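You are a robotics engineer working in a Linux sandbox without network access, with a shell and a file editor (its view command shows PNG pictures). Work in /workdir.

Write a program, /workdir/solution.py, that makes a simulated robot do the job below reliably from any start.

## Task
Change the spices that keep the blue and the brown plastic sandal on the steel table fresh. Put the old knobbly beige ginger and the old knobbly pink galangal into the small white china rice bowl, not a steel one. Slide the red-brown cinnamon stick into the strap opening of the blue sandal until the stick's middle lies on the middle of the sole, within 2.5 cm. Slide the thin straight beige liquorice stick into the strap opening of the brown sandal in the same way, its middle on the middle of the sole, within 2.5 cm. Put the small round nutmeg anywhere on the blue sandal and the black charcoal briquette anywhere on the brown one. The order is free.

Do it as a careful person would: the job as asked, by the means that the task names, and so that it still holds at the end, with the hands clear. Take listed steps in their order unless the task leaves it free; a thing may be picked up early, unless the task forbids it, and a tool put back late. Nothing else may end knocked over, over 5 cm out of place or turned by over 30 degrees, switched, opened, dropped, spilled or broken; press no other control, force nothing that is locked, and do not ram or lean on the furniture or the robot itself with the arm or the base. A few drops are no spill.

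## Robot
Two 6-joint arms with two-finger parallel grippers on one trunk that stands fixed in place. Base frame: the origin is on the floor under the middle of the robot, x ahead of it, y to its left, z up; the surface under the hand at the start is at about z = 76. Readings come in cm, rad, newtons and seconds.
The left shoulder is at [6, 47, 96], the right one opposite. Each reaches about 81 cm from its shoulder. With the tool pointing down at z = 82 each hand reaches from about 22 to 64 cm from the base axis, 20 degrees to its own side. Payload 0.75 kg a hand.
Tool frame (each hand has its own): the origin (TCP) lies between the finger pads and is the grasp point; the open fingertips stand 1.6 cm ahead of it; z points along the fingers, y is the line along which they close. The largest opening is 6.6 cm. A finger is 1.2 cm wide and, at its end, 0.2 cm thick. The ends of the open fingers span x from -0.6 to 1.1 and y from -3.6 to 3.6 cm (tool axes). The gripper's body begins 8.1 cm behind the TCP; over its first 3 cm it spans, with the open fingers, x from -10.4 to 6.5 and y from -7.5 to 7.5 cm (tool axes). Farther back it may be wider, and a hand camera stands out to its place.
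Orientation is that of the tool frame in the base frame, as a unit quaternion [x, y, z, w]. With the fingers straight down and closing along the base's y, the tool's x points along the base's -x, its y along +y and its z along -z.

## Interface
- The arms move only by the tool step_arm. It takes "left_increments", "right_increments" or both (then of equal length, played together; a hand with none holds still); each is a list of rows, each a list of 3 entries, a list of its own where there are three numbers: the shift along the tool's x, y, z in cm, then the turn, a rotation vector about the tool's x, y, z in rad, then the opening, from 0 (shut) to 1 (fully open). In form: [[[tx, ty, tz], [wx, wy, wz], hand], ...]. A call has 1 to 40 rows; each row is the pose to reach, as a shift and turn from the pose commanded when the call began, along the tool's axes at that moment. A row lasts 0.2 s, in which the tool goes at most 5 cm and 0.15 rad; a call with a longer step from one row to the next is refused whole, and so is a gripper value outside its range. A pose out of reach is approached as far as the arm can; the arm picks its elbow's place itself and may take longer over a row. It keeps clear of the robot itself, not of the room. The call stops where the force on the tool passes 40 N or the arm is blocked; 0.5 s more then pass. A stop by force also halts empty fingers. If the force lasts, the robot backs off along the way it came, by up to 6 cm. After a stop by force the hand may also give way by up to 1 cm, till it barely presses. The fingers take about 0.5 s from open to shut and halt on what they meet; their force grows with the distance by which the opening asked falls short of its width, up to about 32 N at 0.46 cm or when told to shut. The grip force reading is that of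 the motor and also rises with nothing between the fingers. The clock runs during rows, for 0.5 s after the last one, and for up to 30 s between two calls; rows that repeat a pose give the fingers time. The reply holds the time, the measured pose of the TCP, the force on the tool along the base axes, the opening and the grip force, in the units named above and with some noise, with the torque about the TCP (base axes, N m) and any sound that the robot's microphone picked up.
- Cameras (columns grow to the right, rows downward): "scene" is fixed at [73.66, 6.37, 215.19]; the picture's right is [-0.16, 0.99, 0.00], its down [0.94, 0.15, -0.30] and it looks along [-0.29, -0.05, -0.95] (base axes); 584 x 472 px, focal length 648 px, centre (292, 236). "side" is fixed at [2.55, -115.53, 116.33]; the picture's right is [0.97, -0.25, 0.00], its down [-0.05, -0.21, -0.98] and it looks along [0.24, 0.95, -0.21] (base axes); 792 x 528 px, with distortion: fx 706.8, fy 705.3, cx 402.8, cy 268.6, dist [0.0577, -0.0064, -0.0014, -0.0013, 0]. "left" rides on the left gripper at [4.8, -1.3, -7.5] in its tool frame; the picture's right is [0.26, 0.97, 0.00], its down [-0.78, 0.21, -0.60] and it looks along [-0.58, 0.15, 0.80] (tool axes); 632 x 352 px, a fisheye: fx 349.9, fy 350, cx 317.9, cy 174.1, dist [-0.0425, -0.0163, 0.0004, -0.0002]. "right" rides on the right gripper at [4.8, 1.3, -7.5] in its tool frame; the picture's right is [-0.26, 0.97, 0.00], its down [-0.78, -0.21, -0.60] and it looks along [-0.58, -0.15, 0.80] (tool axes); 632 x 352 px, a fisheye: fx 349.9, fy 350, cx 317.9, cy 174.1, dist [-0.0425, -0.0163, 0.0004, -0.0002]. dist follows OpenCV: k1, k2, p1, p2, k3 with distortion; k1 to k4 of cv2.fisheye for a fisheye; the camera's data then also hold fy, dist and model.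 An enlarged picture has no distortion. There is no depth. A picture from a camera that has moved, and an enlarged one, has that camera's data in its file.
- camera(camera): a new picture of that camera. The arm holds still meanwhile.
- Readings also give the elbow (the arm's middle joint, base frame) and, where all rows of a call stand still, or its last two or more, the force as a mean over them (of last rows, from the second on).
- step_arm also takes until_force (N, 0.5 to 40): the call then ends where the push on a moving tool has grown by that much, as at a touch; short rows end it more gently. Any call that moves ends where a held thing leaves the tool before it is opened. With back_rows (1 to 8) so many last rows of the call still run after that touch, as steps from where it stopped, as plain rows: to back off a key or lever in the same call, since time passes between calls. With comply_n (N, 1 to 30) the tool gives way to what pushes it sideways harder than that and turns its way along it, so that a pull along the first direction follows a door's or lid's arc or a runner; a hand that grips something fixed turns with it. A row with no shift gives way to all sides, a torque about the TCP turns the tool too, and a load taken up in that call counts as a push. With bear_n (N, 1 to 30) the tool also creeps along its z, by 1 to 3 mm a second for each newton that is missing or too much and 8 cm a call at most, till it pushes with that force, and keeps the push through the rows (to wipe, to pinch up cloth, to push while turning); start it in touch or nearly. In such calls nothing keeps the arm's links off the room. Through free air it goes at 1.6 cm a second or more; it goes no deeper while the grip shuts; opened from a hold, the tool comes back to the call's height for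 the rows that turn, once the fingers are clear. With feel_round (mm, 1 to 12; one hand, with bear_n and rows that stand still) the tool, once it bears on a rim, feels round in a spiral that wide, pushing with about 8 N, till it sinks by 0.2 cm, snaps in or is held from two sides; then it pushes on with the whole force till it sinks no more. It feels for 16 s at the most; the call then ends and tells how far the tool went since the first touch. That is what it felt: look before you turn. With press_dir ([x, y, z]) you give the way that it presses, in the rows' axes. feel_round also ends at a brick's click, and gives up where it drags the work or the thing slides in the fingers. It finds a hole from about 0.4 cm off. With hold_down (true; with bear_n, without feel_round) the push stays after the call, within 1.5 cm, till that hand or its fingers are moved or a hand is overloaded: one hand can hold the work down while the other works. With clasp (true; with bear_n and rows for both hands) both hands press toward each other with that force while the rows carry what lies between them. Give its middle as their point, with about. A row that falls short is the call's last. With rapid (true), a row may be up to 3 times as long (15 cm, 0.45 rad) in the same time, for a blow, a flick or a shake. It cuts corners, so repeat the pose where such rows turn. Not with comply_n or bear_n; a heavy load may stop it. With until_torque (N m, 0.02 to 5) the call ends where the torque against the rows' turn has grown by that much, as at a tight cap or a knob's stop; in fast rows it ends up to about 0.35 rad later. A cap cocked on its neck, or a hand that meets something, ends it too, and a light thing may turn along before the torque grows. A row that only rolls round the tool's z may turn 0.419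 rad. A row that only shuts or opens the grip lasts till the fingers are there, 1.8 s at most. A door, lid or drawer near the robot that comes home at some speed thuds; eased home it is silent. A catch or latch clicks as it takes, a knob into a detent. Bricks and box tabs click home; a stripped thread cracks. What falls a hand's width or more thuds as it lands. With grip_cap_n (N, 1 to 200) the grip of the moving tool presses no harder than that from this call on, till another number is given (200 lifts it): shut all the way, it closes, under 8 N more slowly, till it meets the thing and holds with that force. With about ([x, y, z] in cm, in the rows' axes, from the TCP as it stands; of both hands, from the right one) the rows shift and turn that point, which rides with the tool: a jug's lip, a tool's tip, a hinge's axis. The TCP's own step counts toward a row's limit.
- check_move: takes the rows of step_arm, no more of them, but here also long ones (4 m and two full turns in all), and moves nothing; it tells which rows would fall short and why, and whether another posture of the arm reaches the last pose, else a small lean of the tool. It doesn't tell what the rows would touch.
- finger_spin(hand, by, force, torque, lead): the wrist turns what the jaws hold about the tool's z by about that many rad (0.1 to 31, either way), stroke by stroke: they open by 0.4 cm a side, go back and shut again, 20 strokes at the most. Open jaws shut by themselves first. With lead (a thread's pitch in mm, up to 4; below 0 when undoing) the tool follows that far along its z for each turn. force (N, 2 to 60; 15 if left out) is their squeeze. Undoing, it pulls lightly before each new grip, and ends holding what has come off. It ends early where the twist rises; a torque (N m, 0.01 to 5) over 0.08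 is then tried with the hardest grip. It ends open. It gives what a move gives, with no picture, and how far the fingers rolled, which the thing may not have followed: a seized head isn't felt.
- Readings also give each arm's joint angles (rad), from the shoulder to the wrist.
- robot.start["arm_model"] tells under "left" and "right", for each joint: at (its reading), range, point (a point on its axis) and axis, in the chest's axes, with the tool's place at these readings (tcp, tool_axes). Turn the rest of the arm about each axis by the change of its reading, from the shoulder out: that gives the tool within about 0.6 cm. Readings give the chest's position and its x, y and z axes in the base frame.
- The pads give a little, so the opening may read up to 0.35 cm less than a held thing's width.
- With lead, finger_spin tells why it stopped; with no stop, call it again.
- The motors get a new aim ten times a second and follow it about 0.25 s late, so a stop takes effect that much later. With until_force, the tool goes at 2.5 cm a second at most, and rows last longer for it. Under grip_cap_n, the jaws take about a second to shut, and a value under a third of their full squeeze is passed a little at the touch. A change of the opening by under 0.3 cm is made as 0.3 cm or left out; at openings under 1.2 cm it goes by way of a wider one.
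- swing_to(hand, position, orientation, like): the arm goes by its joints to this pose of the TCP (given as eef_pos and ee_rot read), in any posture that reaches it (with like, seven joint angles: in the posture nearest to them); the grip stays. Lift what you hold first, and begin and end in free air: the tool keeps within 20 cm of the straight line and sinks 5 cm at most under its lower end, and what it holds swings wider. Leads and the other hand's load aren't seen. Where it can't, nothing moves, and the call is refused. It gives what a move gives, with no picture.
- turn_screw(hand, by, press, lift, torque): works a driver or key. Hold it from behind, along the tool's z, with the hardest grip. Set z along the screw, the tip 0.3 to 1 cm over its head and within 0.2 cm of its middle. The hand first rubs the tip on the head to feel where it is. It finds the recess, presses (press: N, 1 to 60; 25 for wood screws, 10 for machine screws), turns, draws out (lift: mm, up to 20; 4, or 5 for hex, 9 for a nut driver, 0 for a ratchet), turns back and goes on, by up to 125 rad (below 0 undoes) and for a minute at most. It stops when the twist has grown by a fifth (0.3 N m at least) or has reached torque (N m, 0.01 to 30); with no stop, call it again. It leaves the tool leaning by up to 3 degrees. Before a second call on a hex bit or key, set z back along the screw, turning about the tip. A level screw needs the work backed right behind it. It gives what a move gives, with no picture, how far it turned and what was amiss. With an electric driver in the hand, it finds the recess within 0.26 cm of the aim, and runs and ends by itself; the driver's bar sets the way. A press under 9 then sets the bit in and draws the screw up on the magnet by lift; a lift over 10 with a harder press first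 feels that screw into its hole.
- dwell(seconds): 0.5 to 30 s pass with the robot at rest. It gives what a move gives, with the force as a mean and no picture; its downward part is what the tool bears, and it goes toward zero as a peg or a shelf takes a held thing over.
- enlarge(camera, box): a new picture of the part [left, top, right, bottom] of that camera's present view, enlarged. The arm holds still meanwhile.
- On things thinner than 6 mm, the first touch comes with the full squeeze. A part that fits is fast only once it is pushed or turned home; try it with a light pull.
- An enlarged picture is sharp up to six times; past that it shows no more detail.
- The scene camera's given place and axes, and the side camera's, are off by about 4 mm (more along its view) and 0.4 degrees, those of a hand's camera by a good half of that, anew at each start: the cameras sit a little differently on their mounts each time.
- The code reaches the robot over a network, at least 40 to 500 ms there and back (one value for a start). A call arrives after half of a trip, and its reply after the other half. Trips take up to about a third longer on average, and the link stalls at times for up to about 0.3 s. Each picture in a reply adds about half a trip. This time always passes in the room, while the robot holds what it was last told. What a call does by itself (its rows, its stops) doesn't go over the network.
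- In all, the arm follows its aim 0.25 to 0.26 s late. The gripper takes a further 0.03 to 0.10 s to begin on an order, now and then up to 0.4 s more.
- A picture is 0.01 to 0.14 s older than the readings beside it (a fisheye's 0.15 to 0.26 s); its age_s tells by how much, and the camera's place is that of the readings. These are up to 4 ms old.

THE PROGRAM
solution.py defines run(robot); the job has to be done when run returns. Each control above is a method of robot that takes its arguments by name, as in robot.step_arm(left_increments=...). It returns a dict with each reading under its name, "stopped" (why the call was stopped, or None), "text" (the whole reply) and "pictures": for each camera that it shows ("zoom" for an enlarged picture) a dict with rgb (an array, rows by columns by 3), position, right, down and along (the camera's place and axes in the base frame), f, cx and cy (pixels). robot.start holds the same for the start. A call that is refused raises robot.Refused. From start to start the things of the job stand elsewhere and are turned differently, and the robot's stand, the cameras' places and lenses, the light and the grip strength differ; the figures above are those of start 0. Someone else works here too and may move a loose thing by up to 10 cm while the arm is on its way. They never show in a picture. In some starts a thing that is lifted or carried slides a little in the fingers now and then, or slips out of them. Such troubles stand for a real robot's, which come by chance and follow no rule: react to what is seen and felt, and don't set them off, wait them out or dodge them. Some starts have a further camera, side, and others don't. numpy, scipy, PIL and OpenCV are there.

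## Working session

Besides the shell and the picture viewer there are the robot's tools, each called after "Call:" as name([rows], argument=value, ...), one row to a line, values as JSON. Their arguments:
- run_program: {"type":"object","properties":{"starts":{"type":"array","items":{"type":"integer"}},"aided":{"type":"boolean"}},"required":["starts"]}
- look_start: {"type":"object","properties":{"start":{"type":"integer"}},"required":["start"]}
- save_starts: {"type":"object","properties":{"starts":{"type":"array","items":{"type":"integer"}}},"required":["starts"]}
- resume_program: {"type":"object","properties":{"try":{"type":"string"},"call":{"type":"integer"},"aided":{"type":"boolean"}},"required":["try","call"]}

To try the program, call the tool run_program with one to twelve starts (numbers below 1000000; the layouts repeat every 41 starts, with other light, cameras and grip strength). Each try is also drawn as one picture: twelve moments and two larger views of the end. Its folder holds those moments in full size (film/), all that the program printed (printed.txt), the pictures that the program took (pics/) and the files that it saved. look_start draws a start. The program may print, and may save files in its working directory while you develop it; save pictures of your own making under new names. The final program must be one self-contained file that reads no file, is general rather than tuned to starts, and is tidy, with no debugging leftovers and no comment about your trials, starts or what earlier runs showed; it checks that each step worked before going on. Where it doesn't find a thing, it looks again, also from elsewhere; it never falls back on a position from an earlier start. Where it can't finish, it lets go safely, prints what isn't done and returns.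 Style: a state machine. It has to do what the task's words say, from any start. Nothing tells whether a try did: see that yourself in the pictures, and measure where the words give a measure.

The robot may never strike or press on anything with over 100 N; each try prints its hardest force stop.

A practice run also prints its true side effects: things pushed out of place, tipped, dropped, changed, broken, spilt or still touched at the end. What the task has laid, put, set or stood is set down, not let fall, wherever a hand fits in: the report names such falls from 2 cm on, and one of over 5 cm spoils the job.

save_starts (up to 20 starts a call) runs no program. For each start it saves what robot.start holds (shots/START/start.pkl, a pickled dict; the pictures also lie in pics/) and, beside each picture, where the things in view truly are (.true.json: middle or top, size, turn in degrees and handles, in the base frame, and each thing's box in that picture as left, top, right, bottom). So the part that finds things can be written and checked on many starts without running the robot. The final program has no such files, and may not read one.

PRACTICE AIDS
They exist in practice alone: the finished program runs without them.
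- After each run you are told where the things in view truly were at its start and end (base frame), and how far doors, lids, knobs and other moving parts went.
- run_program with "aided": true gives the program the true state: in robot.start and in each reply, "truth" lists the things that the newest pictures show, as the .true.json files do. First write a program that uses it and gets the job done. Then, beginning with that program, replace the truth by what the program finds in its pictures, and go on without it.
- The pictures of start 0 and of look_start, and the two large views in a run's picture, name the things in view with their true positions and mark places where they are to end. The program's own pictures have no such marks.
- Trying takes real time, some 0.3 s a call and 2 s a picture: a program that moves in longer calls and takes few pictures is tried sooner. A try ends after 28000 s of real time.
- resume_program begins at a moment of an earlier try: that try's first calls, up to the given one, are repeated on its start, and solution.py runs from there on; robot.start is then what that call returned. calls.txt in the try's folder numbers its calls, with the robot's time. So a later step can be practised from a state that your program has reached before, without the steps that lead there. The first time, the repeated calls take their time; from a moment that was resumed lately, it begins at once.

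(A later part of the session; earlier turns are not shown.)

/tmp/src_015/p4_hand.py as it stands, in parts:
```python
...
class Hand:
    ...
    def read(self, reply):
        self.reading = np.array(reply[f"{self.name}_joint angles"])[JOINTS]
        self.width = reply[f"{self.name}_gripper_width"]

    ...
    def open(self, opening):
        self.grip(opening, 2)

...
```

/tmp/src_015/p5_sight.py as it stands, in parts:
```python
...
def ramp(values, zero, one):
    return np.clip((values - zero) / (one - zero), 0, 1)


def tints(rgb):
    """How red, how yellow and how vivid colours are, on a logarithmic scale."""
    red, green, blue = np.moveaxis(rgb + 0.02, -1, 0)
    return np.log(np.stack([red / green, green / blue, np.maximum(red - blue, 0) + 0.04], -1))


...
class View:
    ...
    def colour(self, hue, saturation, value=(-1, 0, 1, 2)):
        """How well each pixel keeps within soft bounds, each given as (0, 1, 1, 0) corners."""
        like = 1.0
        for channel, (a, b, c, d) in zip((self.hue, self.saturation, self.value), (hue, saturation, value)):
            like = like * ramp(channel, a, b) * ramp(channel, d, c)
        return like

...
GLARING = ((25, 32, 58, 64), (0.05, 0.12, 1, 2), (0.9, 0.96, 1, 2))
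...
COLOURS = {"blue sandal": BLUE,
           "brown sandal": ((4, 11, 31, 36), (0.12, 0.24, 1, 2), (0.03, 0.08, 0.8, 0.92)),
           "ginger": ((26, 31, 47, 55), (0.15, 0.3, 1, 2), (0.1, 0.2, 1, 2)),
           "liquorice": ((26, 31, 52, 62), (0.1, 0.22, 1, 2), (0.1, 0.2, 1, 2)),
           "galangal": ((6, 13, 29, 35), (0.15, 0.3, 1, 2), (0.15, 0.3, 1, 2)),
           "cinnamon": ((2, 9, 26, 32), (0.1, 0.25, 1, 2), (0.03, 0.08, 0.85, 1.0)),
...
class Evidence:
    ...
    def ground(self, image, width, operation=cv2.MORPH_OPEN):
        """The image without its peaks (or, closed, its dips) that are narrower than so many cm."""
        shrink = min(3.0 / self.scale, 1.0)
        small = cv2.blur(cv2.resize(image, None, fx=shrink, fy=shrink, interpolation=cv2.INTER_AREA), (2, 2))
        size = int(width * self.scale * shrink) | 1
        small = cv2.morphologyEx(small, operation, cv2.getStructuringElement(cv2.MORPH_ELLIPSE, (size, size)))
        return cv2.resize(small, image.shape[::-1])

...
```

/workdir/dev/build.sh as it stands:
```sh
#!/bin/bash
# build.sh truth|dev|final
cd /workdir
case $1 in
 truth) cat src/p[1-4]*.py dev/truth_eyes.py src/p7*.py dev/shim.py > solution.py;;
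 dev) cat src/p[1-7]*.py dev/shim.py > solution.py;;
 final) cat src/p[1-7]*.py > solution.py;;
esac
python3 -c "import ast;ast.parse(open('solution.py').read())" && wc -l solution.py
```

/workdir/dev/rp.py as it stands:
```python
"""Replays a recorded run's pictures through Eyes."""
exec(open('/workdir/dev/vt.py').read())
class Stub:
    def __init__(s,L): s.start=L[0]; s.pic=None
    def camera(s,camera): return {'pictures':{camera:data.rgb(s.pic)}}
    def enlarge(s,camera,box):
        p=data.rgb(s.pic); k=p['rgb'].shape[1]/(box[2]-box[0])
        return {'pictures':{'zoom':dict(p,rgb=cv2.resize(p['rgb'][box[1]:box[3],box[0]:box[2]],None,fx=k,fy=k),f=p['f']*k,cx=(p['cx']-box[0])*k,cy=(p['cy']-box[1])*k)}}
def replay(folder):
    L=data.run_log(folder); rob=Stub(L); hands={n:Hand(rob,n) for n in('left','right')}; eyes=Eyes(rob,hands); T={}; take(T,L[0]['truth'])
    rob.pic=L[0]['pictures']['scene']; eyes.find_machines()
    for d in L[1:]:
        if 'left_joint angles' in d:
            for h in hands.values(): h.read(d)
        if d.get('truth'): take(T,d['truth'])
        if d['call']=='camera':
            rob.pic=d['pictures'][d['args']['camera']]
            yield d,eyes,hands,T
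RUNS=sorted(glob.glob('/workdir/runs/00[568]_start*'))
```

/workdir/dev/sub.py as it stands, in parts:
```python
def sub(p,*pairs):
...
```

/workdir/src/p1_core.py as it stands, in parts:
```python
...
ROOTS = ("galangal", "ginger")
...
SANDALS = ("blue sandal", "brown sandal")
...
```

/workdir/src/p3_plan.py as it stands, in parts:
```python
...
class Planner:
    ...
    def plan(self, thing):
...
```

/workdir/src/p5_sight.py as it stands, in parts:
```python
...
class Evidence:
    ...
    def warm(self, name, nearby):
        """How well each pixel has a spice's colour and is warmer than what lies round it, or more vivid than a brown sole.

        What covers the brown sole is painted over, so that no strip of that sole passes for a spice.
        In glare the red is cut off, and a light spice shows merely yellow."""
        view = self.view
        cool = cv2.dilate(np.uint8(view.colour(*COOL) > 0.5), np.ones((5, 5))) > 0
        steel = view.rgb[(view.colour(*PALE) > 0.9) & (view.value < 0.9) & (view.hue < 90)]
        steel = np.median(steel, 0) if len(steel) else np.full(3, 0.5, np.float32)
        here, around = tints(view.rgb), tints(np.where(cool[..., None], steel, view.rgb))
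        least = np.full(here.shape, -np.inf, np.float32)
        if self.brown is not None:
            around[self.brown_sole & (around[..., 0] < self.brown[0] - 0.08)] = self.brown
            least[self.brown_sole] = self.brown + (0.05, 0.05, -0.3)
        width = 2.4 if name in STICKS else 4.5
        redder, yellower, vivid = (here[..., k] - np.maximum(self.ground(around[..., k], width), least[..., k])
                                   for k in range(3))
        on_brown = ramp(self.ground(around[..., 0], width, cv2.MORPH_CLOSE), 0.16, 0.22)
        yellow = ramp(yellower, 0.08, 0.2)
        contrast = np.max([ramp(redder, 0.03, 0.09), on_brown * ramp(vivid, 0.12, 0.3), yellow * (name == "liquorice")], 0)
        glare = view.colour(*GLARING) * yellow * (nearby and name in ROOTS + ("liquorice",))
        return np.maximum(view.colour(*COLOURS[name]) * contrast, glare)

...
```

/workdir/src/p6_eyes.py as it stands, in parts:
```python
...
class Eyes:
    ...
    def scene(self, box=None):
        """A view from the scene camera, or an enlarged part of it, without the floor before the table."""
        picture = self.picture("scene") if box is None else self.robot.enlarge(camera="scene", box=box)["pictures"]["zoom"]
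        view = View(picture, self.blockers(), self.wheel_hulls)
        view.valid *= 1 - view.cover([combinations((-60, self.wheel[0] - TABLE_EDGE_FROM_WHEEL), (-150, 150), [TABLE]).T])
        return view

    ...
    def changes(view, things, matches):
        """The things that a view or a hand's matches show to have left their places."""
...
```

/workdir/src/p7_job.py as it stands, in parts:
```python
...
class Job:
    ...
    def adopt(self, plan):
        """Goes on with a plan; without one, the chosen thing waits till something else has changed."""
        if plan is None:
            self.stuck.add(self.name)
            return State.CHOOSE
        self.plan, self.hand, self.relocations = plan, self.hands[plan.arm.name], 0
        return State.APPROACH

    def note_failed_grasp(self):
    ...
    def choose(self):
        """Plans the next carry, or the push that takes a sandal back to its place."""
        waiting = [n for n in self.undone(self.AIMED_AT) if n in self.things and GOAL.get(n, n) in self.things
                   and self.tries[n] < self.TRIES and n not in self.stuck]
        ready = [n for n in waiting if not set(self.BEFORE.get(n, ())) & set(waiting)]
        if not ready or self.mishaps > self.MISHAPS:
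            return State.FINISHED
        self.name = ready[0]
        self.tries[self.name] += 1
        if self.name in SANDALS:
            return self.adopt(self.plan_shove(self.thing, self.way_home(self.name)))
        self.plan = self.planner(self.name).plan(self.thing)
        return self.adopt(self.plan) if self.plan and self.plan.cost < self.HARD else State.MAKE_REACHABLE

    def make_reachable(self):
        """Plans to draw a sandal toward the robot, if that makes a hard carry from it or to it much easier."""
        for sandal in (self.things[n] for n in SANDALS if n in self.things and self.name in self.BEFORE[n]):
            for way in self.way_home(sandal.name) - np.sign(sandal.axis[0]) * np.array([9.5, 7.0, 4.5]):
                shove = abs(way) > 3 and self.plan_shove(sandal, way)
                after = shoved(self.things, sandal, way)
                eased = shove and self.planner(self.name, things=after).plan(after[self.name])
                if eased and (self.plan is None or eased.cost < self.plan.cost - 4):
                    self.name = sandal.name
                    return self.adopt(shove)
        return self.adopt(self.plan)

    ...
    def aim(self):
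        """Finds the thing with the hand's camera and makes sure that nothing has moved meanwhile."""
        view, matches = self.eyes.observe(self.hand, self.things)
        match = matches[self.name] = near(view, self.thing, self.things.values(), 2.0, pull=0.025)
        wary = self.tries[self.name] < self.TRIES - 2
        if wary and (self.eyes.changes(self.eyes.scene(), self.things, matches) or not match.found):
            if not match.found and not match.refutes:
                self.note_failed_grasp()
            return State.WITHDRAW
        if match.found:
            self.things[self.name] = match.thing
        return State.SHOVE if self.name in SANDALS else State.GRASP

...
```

View /workdir/view/a.png

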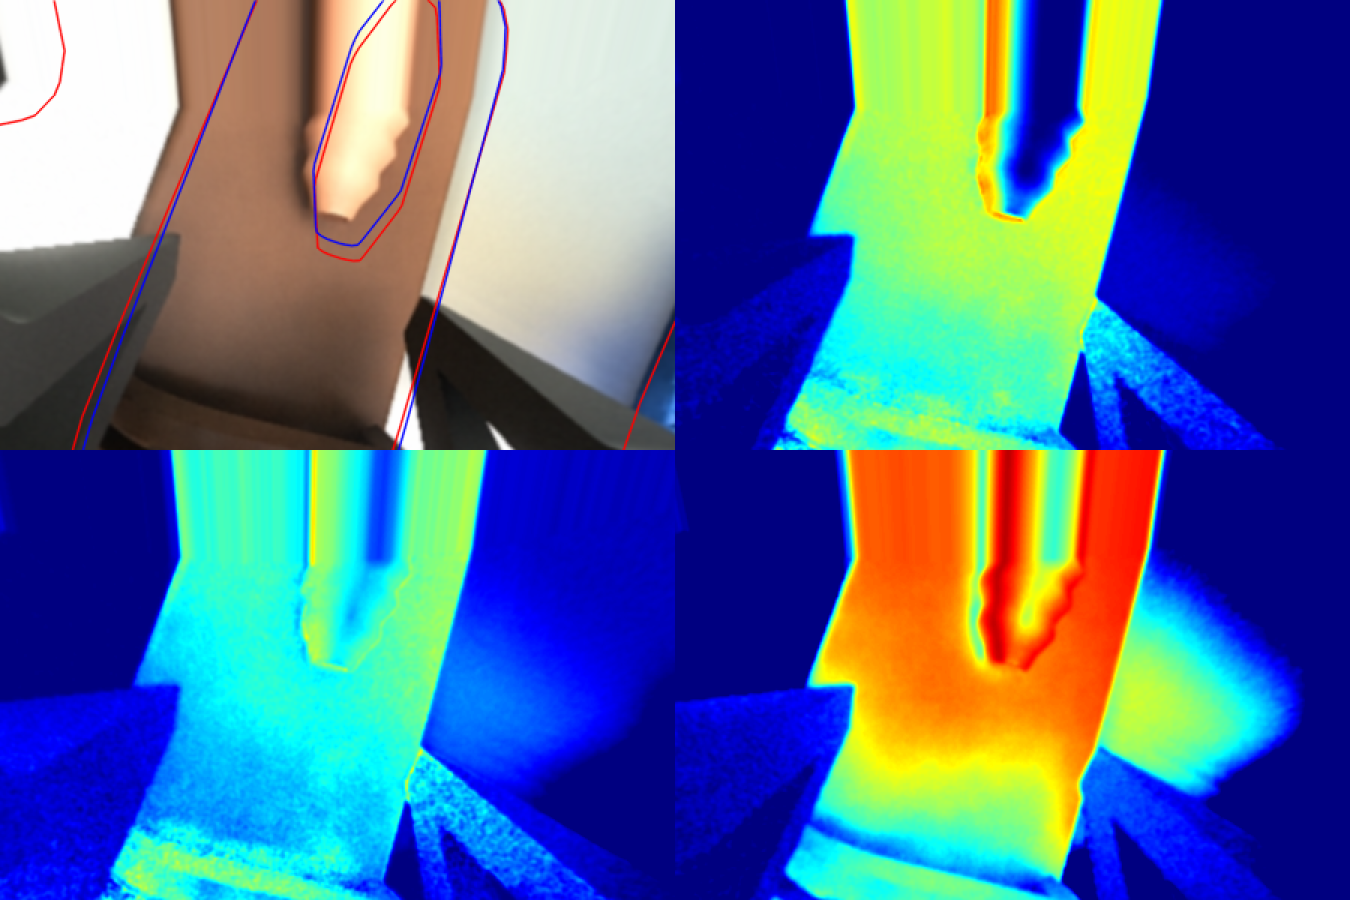

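```bash
cd /workdir; rm -rf /tmp/src_016; cp -r src /tmp/src_016; cat dev/cmp.sh; cat dev/vr.py; cat dev/sub.py
```

```text
#!/bin/bash
# cmp.sh oldsrc mode args...
cd /workdir; old=$1; shift
(OMP_NUM_THREADS=1 SRC=$old python dev/vr.py "$@" > /tmp/c_old.txt 2>&1) & OMP_NUM_THREADS=1 python dev/vr.py "$@" > /tmp/c_new.txt 2>&1; wait
echo OLD; grep -v '^[0-9_a-z]* *$' /tmp/c_old.txt; echo NEW; grep -v '^[0-9_a-z]* *$' /tmp/c_new.txt
"""Vision regression: vr.py starts | surveys folders... | goals folders..."""
exec(open('/workdir/dev/rp.py').read())
def diff(F,T,held=None):
    o=''
    for n,t in T.items():
        if n==held or t.floor<70: continue
        if n not in F: o+=' %s:none'%n[:3]; continue
        e=norm(F[n].xy-t.xy); a=abs(wrap(F[n].yaw-t.yaw,2*np.pi if n in SANDALS else np.pi)) if n in SANDALS+STICKS+ROOTS else 0
        if in_bowl(t,T['bowl']):
            if not in_bowl(F[n],F.get('bowl')): o+=' %s:notinbowl'%n[:3]
        elif e>1.5 or a>.25: o+=' %s:%.1f/%d'%(n[:3],e,np.degrees(a))
    return o
def setup(f):
    L=data.run_log(f); rob=Stub(L); hands={n:Hand(rob,n) for n in('left','right')}
    rob.start=dict(L[0],pictures={c:data.rgb(p) for c,p in L[0]['pictures'].items()}); eyes=Eyes(rob,hands)
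    rob.pic=L[0]['pictures']['scene']; eyes.find_machines(); T={}; take(T,L[0]['truth'])
    for d,nx in zip(L[1:],L[2:]+[L[-1]]):
        if 'left_joint angles' in d:
            for h in hands.values(): h.read(d)
        if d.get('truth'): take(T,d['truth'])
        if d['call']=='camera':
            rob.pic=d['pictures'][d['args']['camera']]
            if 'offsets' in d:
                for n,h in hands.items(): h.correct(nx['offsets'][n][:6],nx['offsets'][n][6:]); h.load=d.get('loads',{}).get(n)
            yield d,eyes,hands,T,{n:Thing(**t) for n,t in d.get('things',{}).items()}
mode=sys.argv[1]
if mode=='starts':
  for i in range(int(sys.argv[2]),int(sys.argv[3])):
    s,T,hub=shot(i); rob=Stub([s]); hands={n:Hand(rob,n) for n in('left','right')}; eyes=Eyes(rob,hands)
    rob.pic=dict(s['pictures']['scene'],file='/workdir/shots/%d/pics/000_scene.png'%i); eyes.find_machines()
    o=diff(eyes.survey({}),T)
    if o: print(i,o,flush=True)
if mode=='surveys':
  for f in sys.argv[2:]:
    o=''
    for d,eyes,hands,T,K in setup(f):
        if d['state']=='SURVEY' and d['args']['camera']=='scene':
            e=diff(eyes.survey(K),T)
            if e: o+=' [%d%s]'%(d['index'],e)
    print(f[5:],o,flush=True)
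if mode=='goals':
  for f in sys.argv[2:]:
    o=''
    for d,eyes,hands,T,K in setup(f):
        c=d['args']['camera']
        if d['state']=='CHECK_GOAL' and c!='scene':
            v=eyes.from_hand(hands[c]); g=K[GOAL[d['name']]]; K.pop(d['name']); m=near(v,g,K.values(),1.5,.15,pull=.06)
            o+=' | %d %s q%.1f s%.1f %.1f/%d'%(d['index'],d['name'][:3],m.quality,m.seen,norm(m.thing.xy-g.xy),np.degrees(wrap(m.thing.yaw-g.yaw)))
    print(f[5:],o,flush=True)
if mode=='aims':
  for f in sys.argv[2:]:
    o=''
    for d,eyes,hands,T,K in setup(f):
        c=d['args']['camera']
        if d['state']=='AIM' and c!='scene':
            v=eyes.from_hand(hands[c]); g=K[d['name']]; m=near(v,g,K.values(),2.0,pull=.025)
            if not m.is_clear or norm(m.thing.xy-g.xy)>.9: o+=' | %d %s q%.1f s%.1f %.1f'%(d['index'],d['name'][:3],m.quality,m.seen,norm(m.thing.xy-g.xy))
    print(f[5:],o,flush=True)
def sub(p,*pairs):
    p='/workdir/src/'+[f for f in __import__('os').listdir('/workdir/src') if f.startswith(p)][0]
    s=open(p).read()
    for a,b in pairs:
        if isinstance(a,tuple):
            assert s.count(a[0])==1,(p,s.count(a[0]),a[0]); i=s.index(a[0]); a=s[i:s.index(a[1],i)]
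        assert s.count(a)==1,(p,s.count(a),a)
        s=s.replace(a,b)
    open(p,'w').write(s)
```

```bash
cd /workdir; cat > /tmp/e1.py <<'E'
exec(open('/workdir/dev/sub.py').read())
sub('p5',("""        least = np.full(here.shape, -np.inf, np.float32)
        if self.brown is not None:
            around[self.brown_sole & (around[..., 0] < self.brown[0] - 0.08)] = self.brown
""","""        least = np.full(here.shape, -np.inf, np.float32)
        glare = view.colour(*GLARING) * (nearby and name in ROOTS + ("liquorice",))
        if self.brown is not None:
            lit = self.brown_sole & (glare * ramp(here[..., 1] - tints(steel)[1], 0.08, 0.2) > 0.5)
            here[lit] = around[lit] = self.brown + 1
            around[self.brown_sole & (around[..., 0] < self.brown[0] - 0.08)] = self.brown
"""),
("""        glare = view.colour(*GLARING) * yellow * (nearby and name in ROOTS + ("liquorice",))
        return np.maximum(view.colour(*COLOURS[name]) * contrast, glare)""","""        return np.maximum(view.colour(*COLOURS[name]) * contrast, glare * yellow)"""))
sub('p7',("""        self.plan, self.hand, self.relocations = plan, self.hands[plan.arm.name], 0
""","""        self.plan, self.hand, self.relocations = plan, self.hands[plan.arm.name], 0
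        self.tries[self.name] += 1
"""),
("""        self.name = ready[0]
        self.tries[self.name] += 1
""","""        self.name = ready[0]
"""),
("""        for sandal in (self.things[n] for n in SANDALS if n in self.things and self.name in self.BEFORE[n]):
""","""        for sandal in (self.things[n] for n in SANDALS if n in self.things and self.name in self.BEFORE[n]
                       and self.tries[n] < self.TRIES // 2):
"""),
("""        if wary and (self.eyes.changes(self.eyes.scene(), self.things, matches) or not match.found):
            if not match.found and not match.refutes:
""","""        unseen = not match.found and self.name not in SANDALS  # of a sandal, only one end shows from so close
        if wary and (self.eyes.changes(self.eyes.scene(), self.things, matches) or unseen):
            if unseen and not match.refutes:
"""))
E
python3 /tmp/e1.py; python3 dev/rv.py 016_start9:85:gal; time dev/cmp.sh /tmp/src_016 aims runs/01[0-6]_start* 2>&1 | cut -c1-260
```

```text
016_start9:85:gal AIM {'blu': '0.7/0.4', 'bro': '0.8/0.3', 'gal': '0.7/0.7'}
OLD
010_start0  | 66 gin q0.9 s0.7 1.0 | 238 cha q0.6 s0.4 0.8 | 245 cha q0.7 s0.4 1.0 | 251 cha q0.6 s0.5 0.4 | 257 cha q0.5 s0.4 0.7 | 264 cha q0.6 s0.4 0.9 | 271 cha q0.6 s0.4 0.8
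010_start4  | 215 gal q-0.1 s0.6 0.5 | 230 gal q-0.1 s0.8 0.6 | 244 gal q-0.1 s0.6 0.3 | 260 gal q0.4 s0.6 0.5 | 267 gal q0.1 s0.8 1.1
011_start16  | 45 gal q0.5 s1.0 1.0 | 111 gin q0.6 s1.0 0.2
011_start3  | 199 cha q0.6 s0.4 1.5
011_start5  | 24 gal q0.9 s0.4 1.5
013_start19  | 159 cha q0.6 s0.8 0.6
014_start16  | 45 gal q0.6 s1.0 1.0
014_start20  | 177 gal q0.0 s0.0 0.8 | 185 gal q0.3 s0.7 0.9 | 199 gal q-0.1 s0.0 1.0 | 208 gal q0.1 s1.0 0.3 | 224 gal q0.3 s0.8 1.7 | 245 gal q0.3 s0.6 0.4 | 261 gal q0.2 s0.8 1.1
014_start21  | 166 cha q0.6 s0.5 0.7
014_start22  | 144 cha q0.5 s0.6 0.7 | 150 cha q0.5 s0.6 0.4
014_start23  | 144 cha q0.4 s1.0 0.7 | 151 cha q0.6 s0.4 2.0 | 166 cha q0.7 s0.5 1.0
014_start24  | 162 cha q0.6 s1.0 0.9
015_start9  | 24 bro q1.0 s0.3 0.3 | 42 bro q1.0 s0.3 0.3 | 61 bro q1.0 s0.3 0.3 | 81 bro q1.0 s0.3 0.2 | 99 bro q1.0 s0.3 0.2 | 117 bro q1.0 s0.3 0.2 | 133 bro q1.0 s0.3 0.3 | 152 bro q1.0 s0.3 0.4 | 258 bro q1.0 s0.3 0.3 | 276 bro q1.0 s0.3 0.3 | 296 bro q1.
016_start9  | 23 bro q0.7 s0.2 0.3 | 30 bro q0.7 s0.1 0.7 | 37 bro q0.7 s0.1 0.7 | 44 bro q0.7 s0.2 0.6 | 51 bro q0.7 s0.1 0.2 | 58 bro q0.7 s0.2 0.3 | 65 bro q1.0 s0.3 0.2 | 85 gal q0.7 s0.8 1.8
NEW
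010_start0  | 66 gin q0.9 s0.7 1.0 | 238 cha q0.6 s0.4 0.8 | 245 cha q0.7 s0.4 1.0 | 251 cha q0.6 s0.5 0.4 | 257 cha q0.5 s0.4 0.7 | 264 cha q0.6 s0.4 0.9 | 271 cha q0.6 s0.4 0.8
010_start4  | 215 gal q-0.1 s0.6 0.5 | 230 gal q-0.1 s0.8 0.6 | 244 gal q-0.1 s0.6 0.3 | 260 gal q0.4 s0.6 0.5 | 267 gal q0.1 s0.8 1.1
011_start16  | 45 gal q0.5 s1.0 1.0 | 111 gin q0.6 s1.0 0.2
011_start3  | 199 cha q0.6 s0.4 1.5
011_start5  | 24 gal q0.9 s0.4 1.5
013_start19  | 159 cha q0.6 s0.8 0.6
014_start16  | 45 gal q0.6 s1.0 1.0
014_start20  | 177 gal q0.0 s0.0 0.8 | 185 gal q0.3 s0.7 0.9 | 199 gal q-0.1 s0.0 1.0 | 208 gal q0.1 s1.0 0.3 | 224 gal q0.3 s0.8 1.7 | 245 gal q0.3 s0.6 0.4 | 261 gal q0.2 s0.8 1.1
014_start21  | 166 cha q0.6 s0.5 0.7
014_start22  | 144 cha q0.5 s0.6 0.7 | 150 cha q0.5 s0.6 0.4
014_start23  | 144 cha q0.4 s1.0 0.7 | 151 cha q0.6 s0.4 2.0 | 166 cha q0.7 s0.5 1.0
014_start24  | 162 cha q0.6 s1.0 0.9
015_start9  | 24 bro q1.0 s0.3 0.3 | 42 bro q1.0 s0.3 0.3 | 61 bro q1.0 s0.3 0.3 | 81 bro q1.0 s0.3 0.2 | 99 bro q1.0 s0.3 0.2 | 117 bro q1.0 s0.3 0.2 | 133 bro q1.0 s0.3 0.3 | 152 bro q1.0 s0.3 0.4 | 258 bro q1.0 s0.3 0.3 | 276 bro q1.0 s0.3 0.3 | 296 bro q1.
016_start9  | 23 bro q0.7 s0.2 0.3 | 30 bro q0.7 s0.1 0.7 | 37 bro q0.7 s0.1 0.7 | 44 bro q0.7 s0.2 0.6 | 51 bro q0.7 s0.1 0.2 | 58 bro q0.7 s0.2 0.3 | 65 bro q1.0 s0.3 0.2 | 85 gal q0.7 s0.7 1.4
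real	0m21.671s
user	0m41.525s
sys	0m1.404s
```

View /workdir/view/a.png

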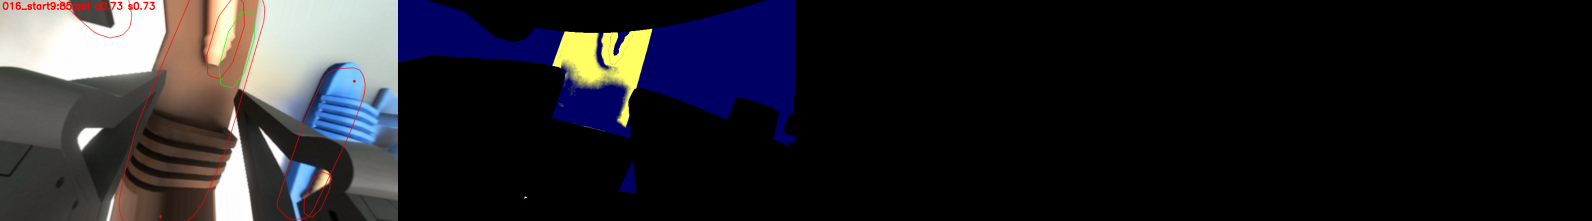

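```bash
cd /workdir; cat > /tmp/e1.py <<'E'
exec(open('/workdir/dev/sub.py').read())
sub('p5',("""            around[self.brown_sole & (around[..., 0] < self.brown[0] - 0.08)] = self.brown
""","""            around[self.brown_sole & (around[..., 0] < self.brown[0] - 0.08)] = self.brown
            around[self.brown_sole, 2] = self.ground(around[..., 2], 1.5, cv2.MORPH_CLOSE)[self.brown_sole]
"""))
E
python3 /tmp/e1.py; python3 dev/rv.py 016_start9:85:gal 011_start16:45 014_start16:45 011_start5:24; time dev/cmp.sh /tmp/src_016 aims runs/01[0-6]_start* 2>&1 | cut -c1-260 | grep gal
```

```text
016_start9:85:gal AIM {'blu': '0.7/0.4', 'bro': '0.8/0.3', 'gal': '0.8/0.5'}
011_start16:45 AIM {'gal': '0.5/1.0'}
014_start16:45 AIM {'gal': '0.6/1.0'}
011_start5:24 AIM {'bro': '1.0/0.4', 'gal': '1.0/0.5'}
010_start4  | 215 gal q-0.1 s0.6 0.5 | 230 gal q-0.1 s0.8 0.6 | 244 gal q-0.1 s0.6 0.3 | 260 gal q0.4 s0.6 0.5 | 267 gal q0.1 s0.8 1.1
011_start16  | 45 gal q0.5 s1.0 1.0 | 111 gin q0.6 s1.0 0.2
011_start5  | 24 gal q0.9 s0.4 1.5
014_start16  | 45 gal q0.6 s1.0 1.0
014_start20  | 177 gal q0.0 s0.0 0.8 | 185 gal q0.3 s0.7 0.9 | 199 gal q-0.1 s0.0 1.0 | 208 gal q0.1 s1.0 0.3 | 224 gal q0.3 s0.8 1.7 | 245 gal q0.3 s0.6 0.4 | 261 gal q0.2 s0.8 1.1
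016_start9  | 23 bro q0.7 s0.2 0.3 | 30 bro q0.7 s0.1 0.7 | 37 bro q0.7 s0.1 0.7 | 44 bro q0.7 s0.2 0.6 | 51 bro q0.7 s0.1 0.2 | 58 bro q0.7 s0.2 0.3 | 65 bro q1.0 s0.3 0.2 | 85 gal q0.7 s0.8 1.8
010_start4  | 215 gal q-0.1 s0.0 2.0 | 230 gal q-0.0 s0.7 1.2 | 244 gal q-0.1 s0.6 0.3 | 260 gal q0.4 s0.6 0.5 | 267 gal q0.2 s0.5 1.9
011_start16  | 45 gal q0.5 s1.0 1.0 | 111 gin q0.6 s1.0 0.2
011_start5  | 24 gal q1.0 s0.5 1.3
014_start16  | 45 gal q0.6 s1.0 1.0
014_start20  | 177 gal q0.0 s0.0 0.8 | 185 gal q0.2 s0.7 1.0 | 199 gal q-0.1 s0.0 1.0 | 208 gal q-0.0 s1.0 0.5 | 224 gal q0.3 s0.8 2.6 | 245 gal q0.0 s0.6 0.6 | 261 gal q0.4 s0.8 2.3
real	0m20.918s
user	0m40.172s
sys	0m1.179s
```

View /workdir/view/a.png

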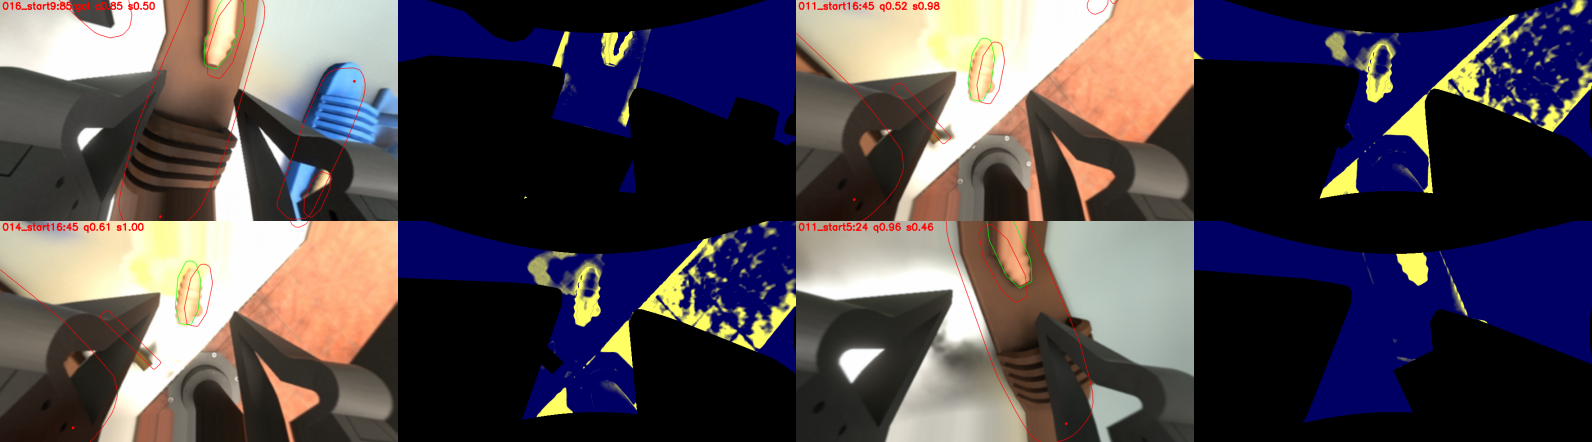

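```bash
cd /workdir; time dev/cmp.sh /tmp/src_016 surveys runs/01[0-6]_start* 2>&1 | cut -c1-260; dev/cmp.sh /tmp/src_016 starts 0 31 | cut -c1-200; dev/build.sh dev
```

```text
OLD
010_start0  [7 gin:1.6/0 bow:1.5/0 gal:1.6/1 cin:1.7/0 liq:1.6/0 nut:1.8/0 cha:1.5/0 bro:1.6/0] [19 gin:1.6/0 bow:1.5/0 gal:1.6/1 cin:1.8/0 liq:1.6/0 nut:1.8/0] [46 gin:1.6/1 bow:1.5/0 cin:1.8/0 liq:1.6/0 nut:1.8/0 blu:1.6/0 bro:1.7/0] [61 gin:1.7/0 bow:1.5/0 
010_start4  [264 gal:notinbowl] [277 gal:notinbowl]
012_start26  [7 cin:1.6/0 nut:1.5/0] [19 cin:1.6/0] [31 cin:1.6/0] [61 cin:1.6/0] [86 cin:1.6/0] [117 cin:1.6/0] [150 cin:1.6/0]
014_start20  [181 gal:none] [196 gal:none] [203 gal:none] [220 gal:none] [240 gal:none] [257 gal:none] [272 gal:none]
014_start24  [7 gal:1.6/1 blu:none] [19 gal:1.6/1] [99 liq:1.6/2] [130 liq:1.5/1] [159 liq:1.6/2] [184 liq:1.5/1]
015_start9  [111 bro:none] [129 bro:none] [147 bro:none] [167 bro:none] [272 liq:1.6/1 bro:none] [292 bro:none] [312 bro:none] [331 bro:none] [352 bro:none] [369 bro:none] [392 liq:2.0/3 bro:none]
016_start9  [81 bro:none]
NEW
010_start0  [7 gin:1.6/0 bow:1.5/0 gal:1.6/1 cin:1.7/0 liq:1.6/0 nut:1.8/0 cha:1.5/0 bro:1.6/0] [19 gin:1.6/0 bow:1.5/0 gal:1.7/0 cin:1.8/0 liq:1.6/0 nut:1.8/0] [46 gin:1.6/1 bow:1.5/0 cin:1.8/0 liq:1.6/0 nut:1.8/0 blu:1.6/0 bro:1.7/0] [61 gin:1.7/0 bow:1.5/0 
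010_start4  [264 gal:notinbowl]
012_start26  [7 cin:1.6/0 nut:1.5/0] [19 cin:1.6/0] [31 cin:1.6/0] [61 cin:1.6/0] [86 cin:1.6/0] [117 cin:1.6/0] [150 cin:1.6/0] [247 liq:2.2/1]
014_start20  [181 gal:none] [196 gal:none] [203 gal:none] [220 gal:none] [240 gal:none] [257 gal:none] [272 gal:none]
014_start24  [7 gal:1.7/2 blu:none] [19 gal:1.6/1] [99 liq:1.6/2] [130 liq:1.5/2] [159 liq:1.5/2] [184 liq:1.6/2]
015_start9  [111 bro:none] [129 bro:none] [147 bro:none] [167 bro:none] [272 liq:1.6/1 bro:none] [292 bro:none] [312 bro:none] [331 bro:none] [352 bro:none] [369 bro:none] [392 liq:2.0/3 bro:none]
016_start9  [81 bro:none]
Still running in the background as job /tmp/bash_jobs.1000/2c92c4e1c14c (pid 8222).
real	8m25.698s
user	16m28.448s
sys	0m4.794s
```

```bash
tail -25 /tmp/bash_jobs.1000/2c92c4e1c14c/stdout | cut -c1-200
```

```text
15  nut:none
19  gal:none
20  bow:none
23  liq:none nut:none
24  gal:1.6/2
25  bow:none
26  cin:1.7/0 nut:1.5/0 cha:none
30  bow:none
NEW
0  gin:1.6/2 gal:1.7/1 cin:1.7/1 liq:1.6/0 nut:1.8/0 cha:none bro:1.6/0
4  liq:none
5  liq:none
9  nut:none
10  cha:none
11  bow:none
15  nut:none
19  gal:none
20  bow:none
23  liq:none nut:none
24  gal:1.6/2
25  bow:none
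26  cin:1.7/0 nut:1.5/0 cha:none
30  bow:none
2269 solution.py
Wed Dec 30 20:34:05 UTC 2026
```

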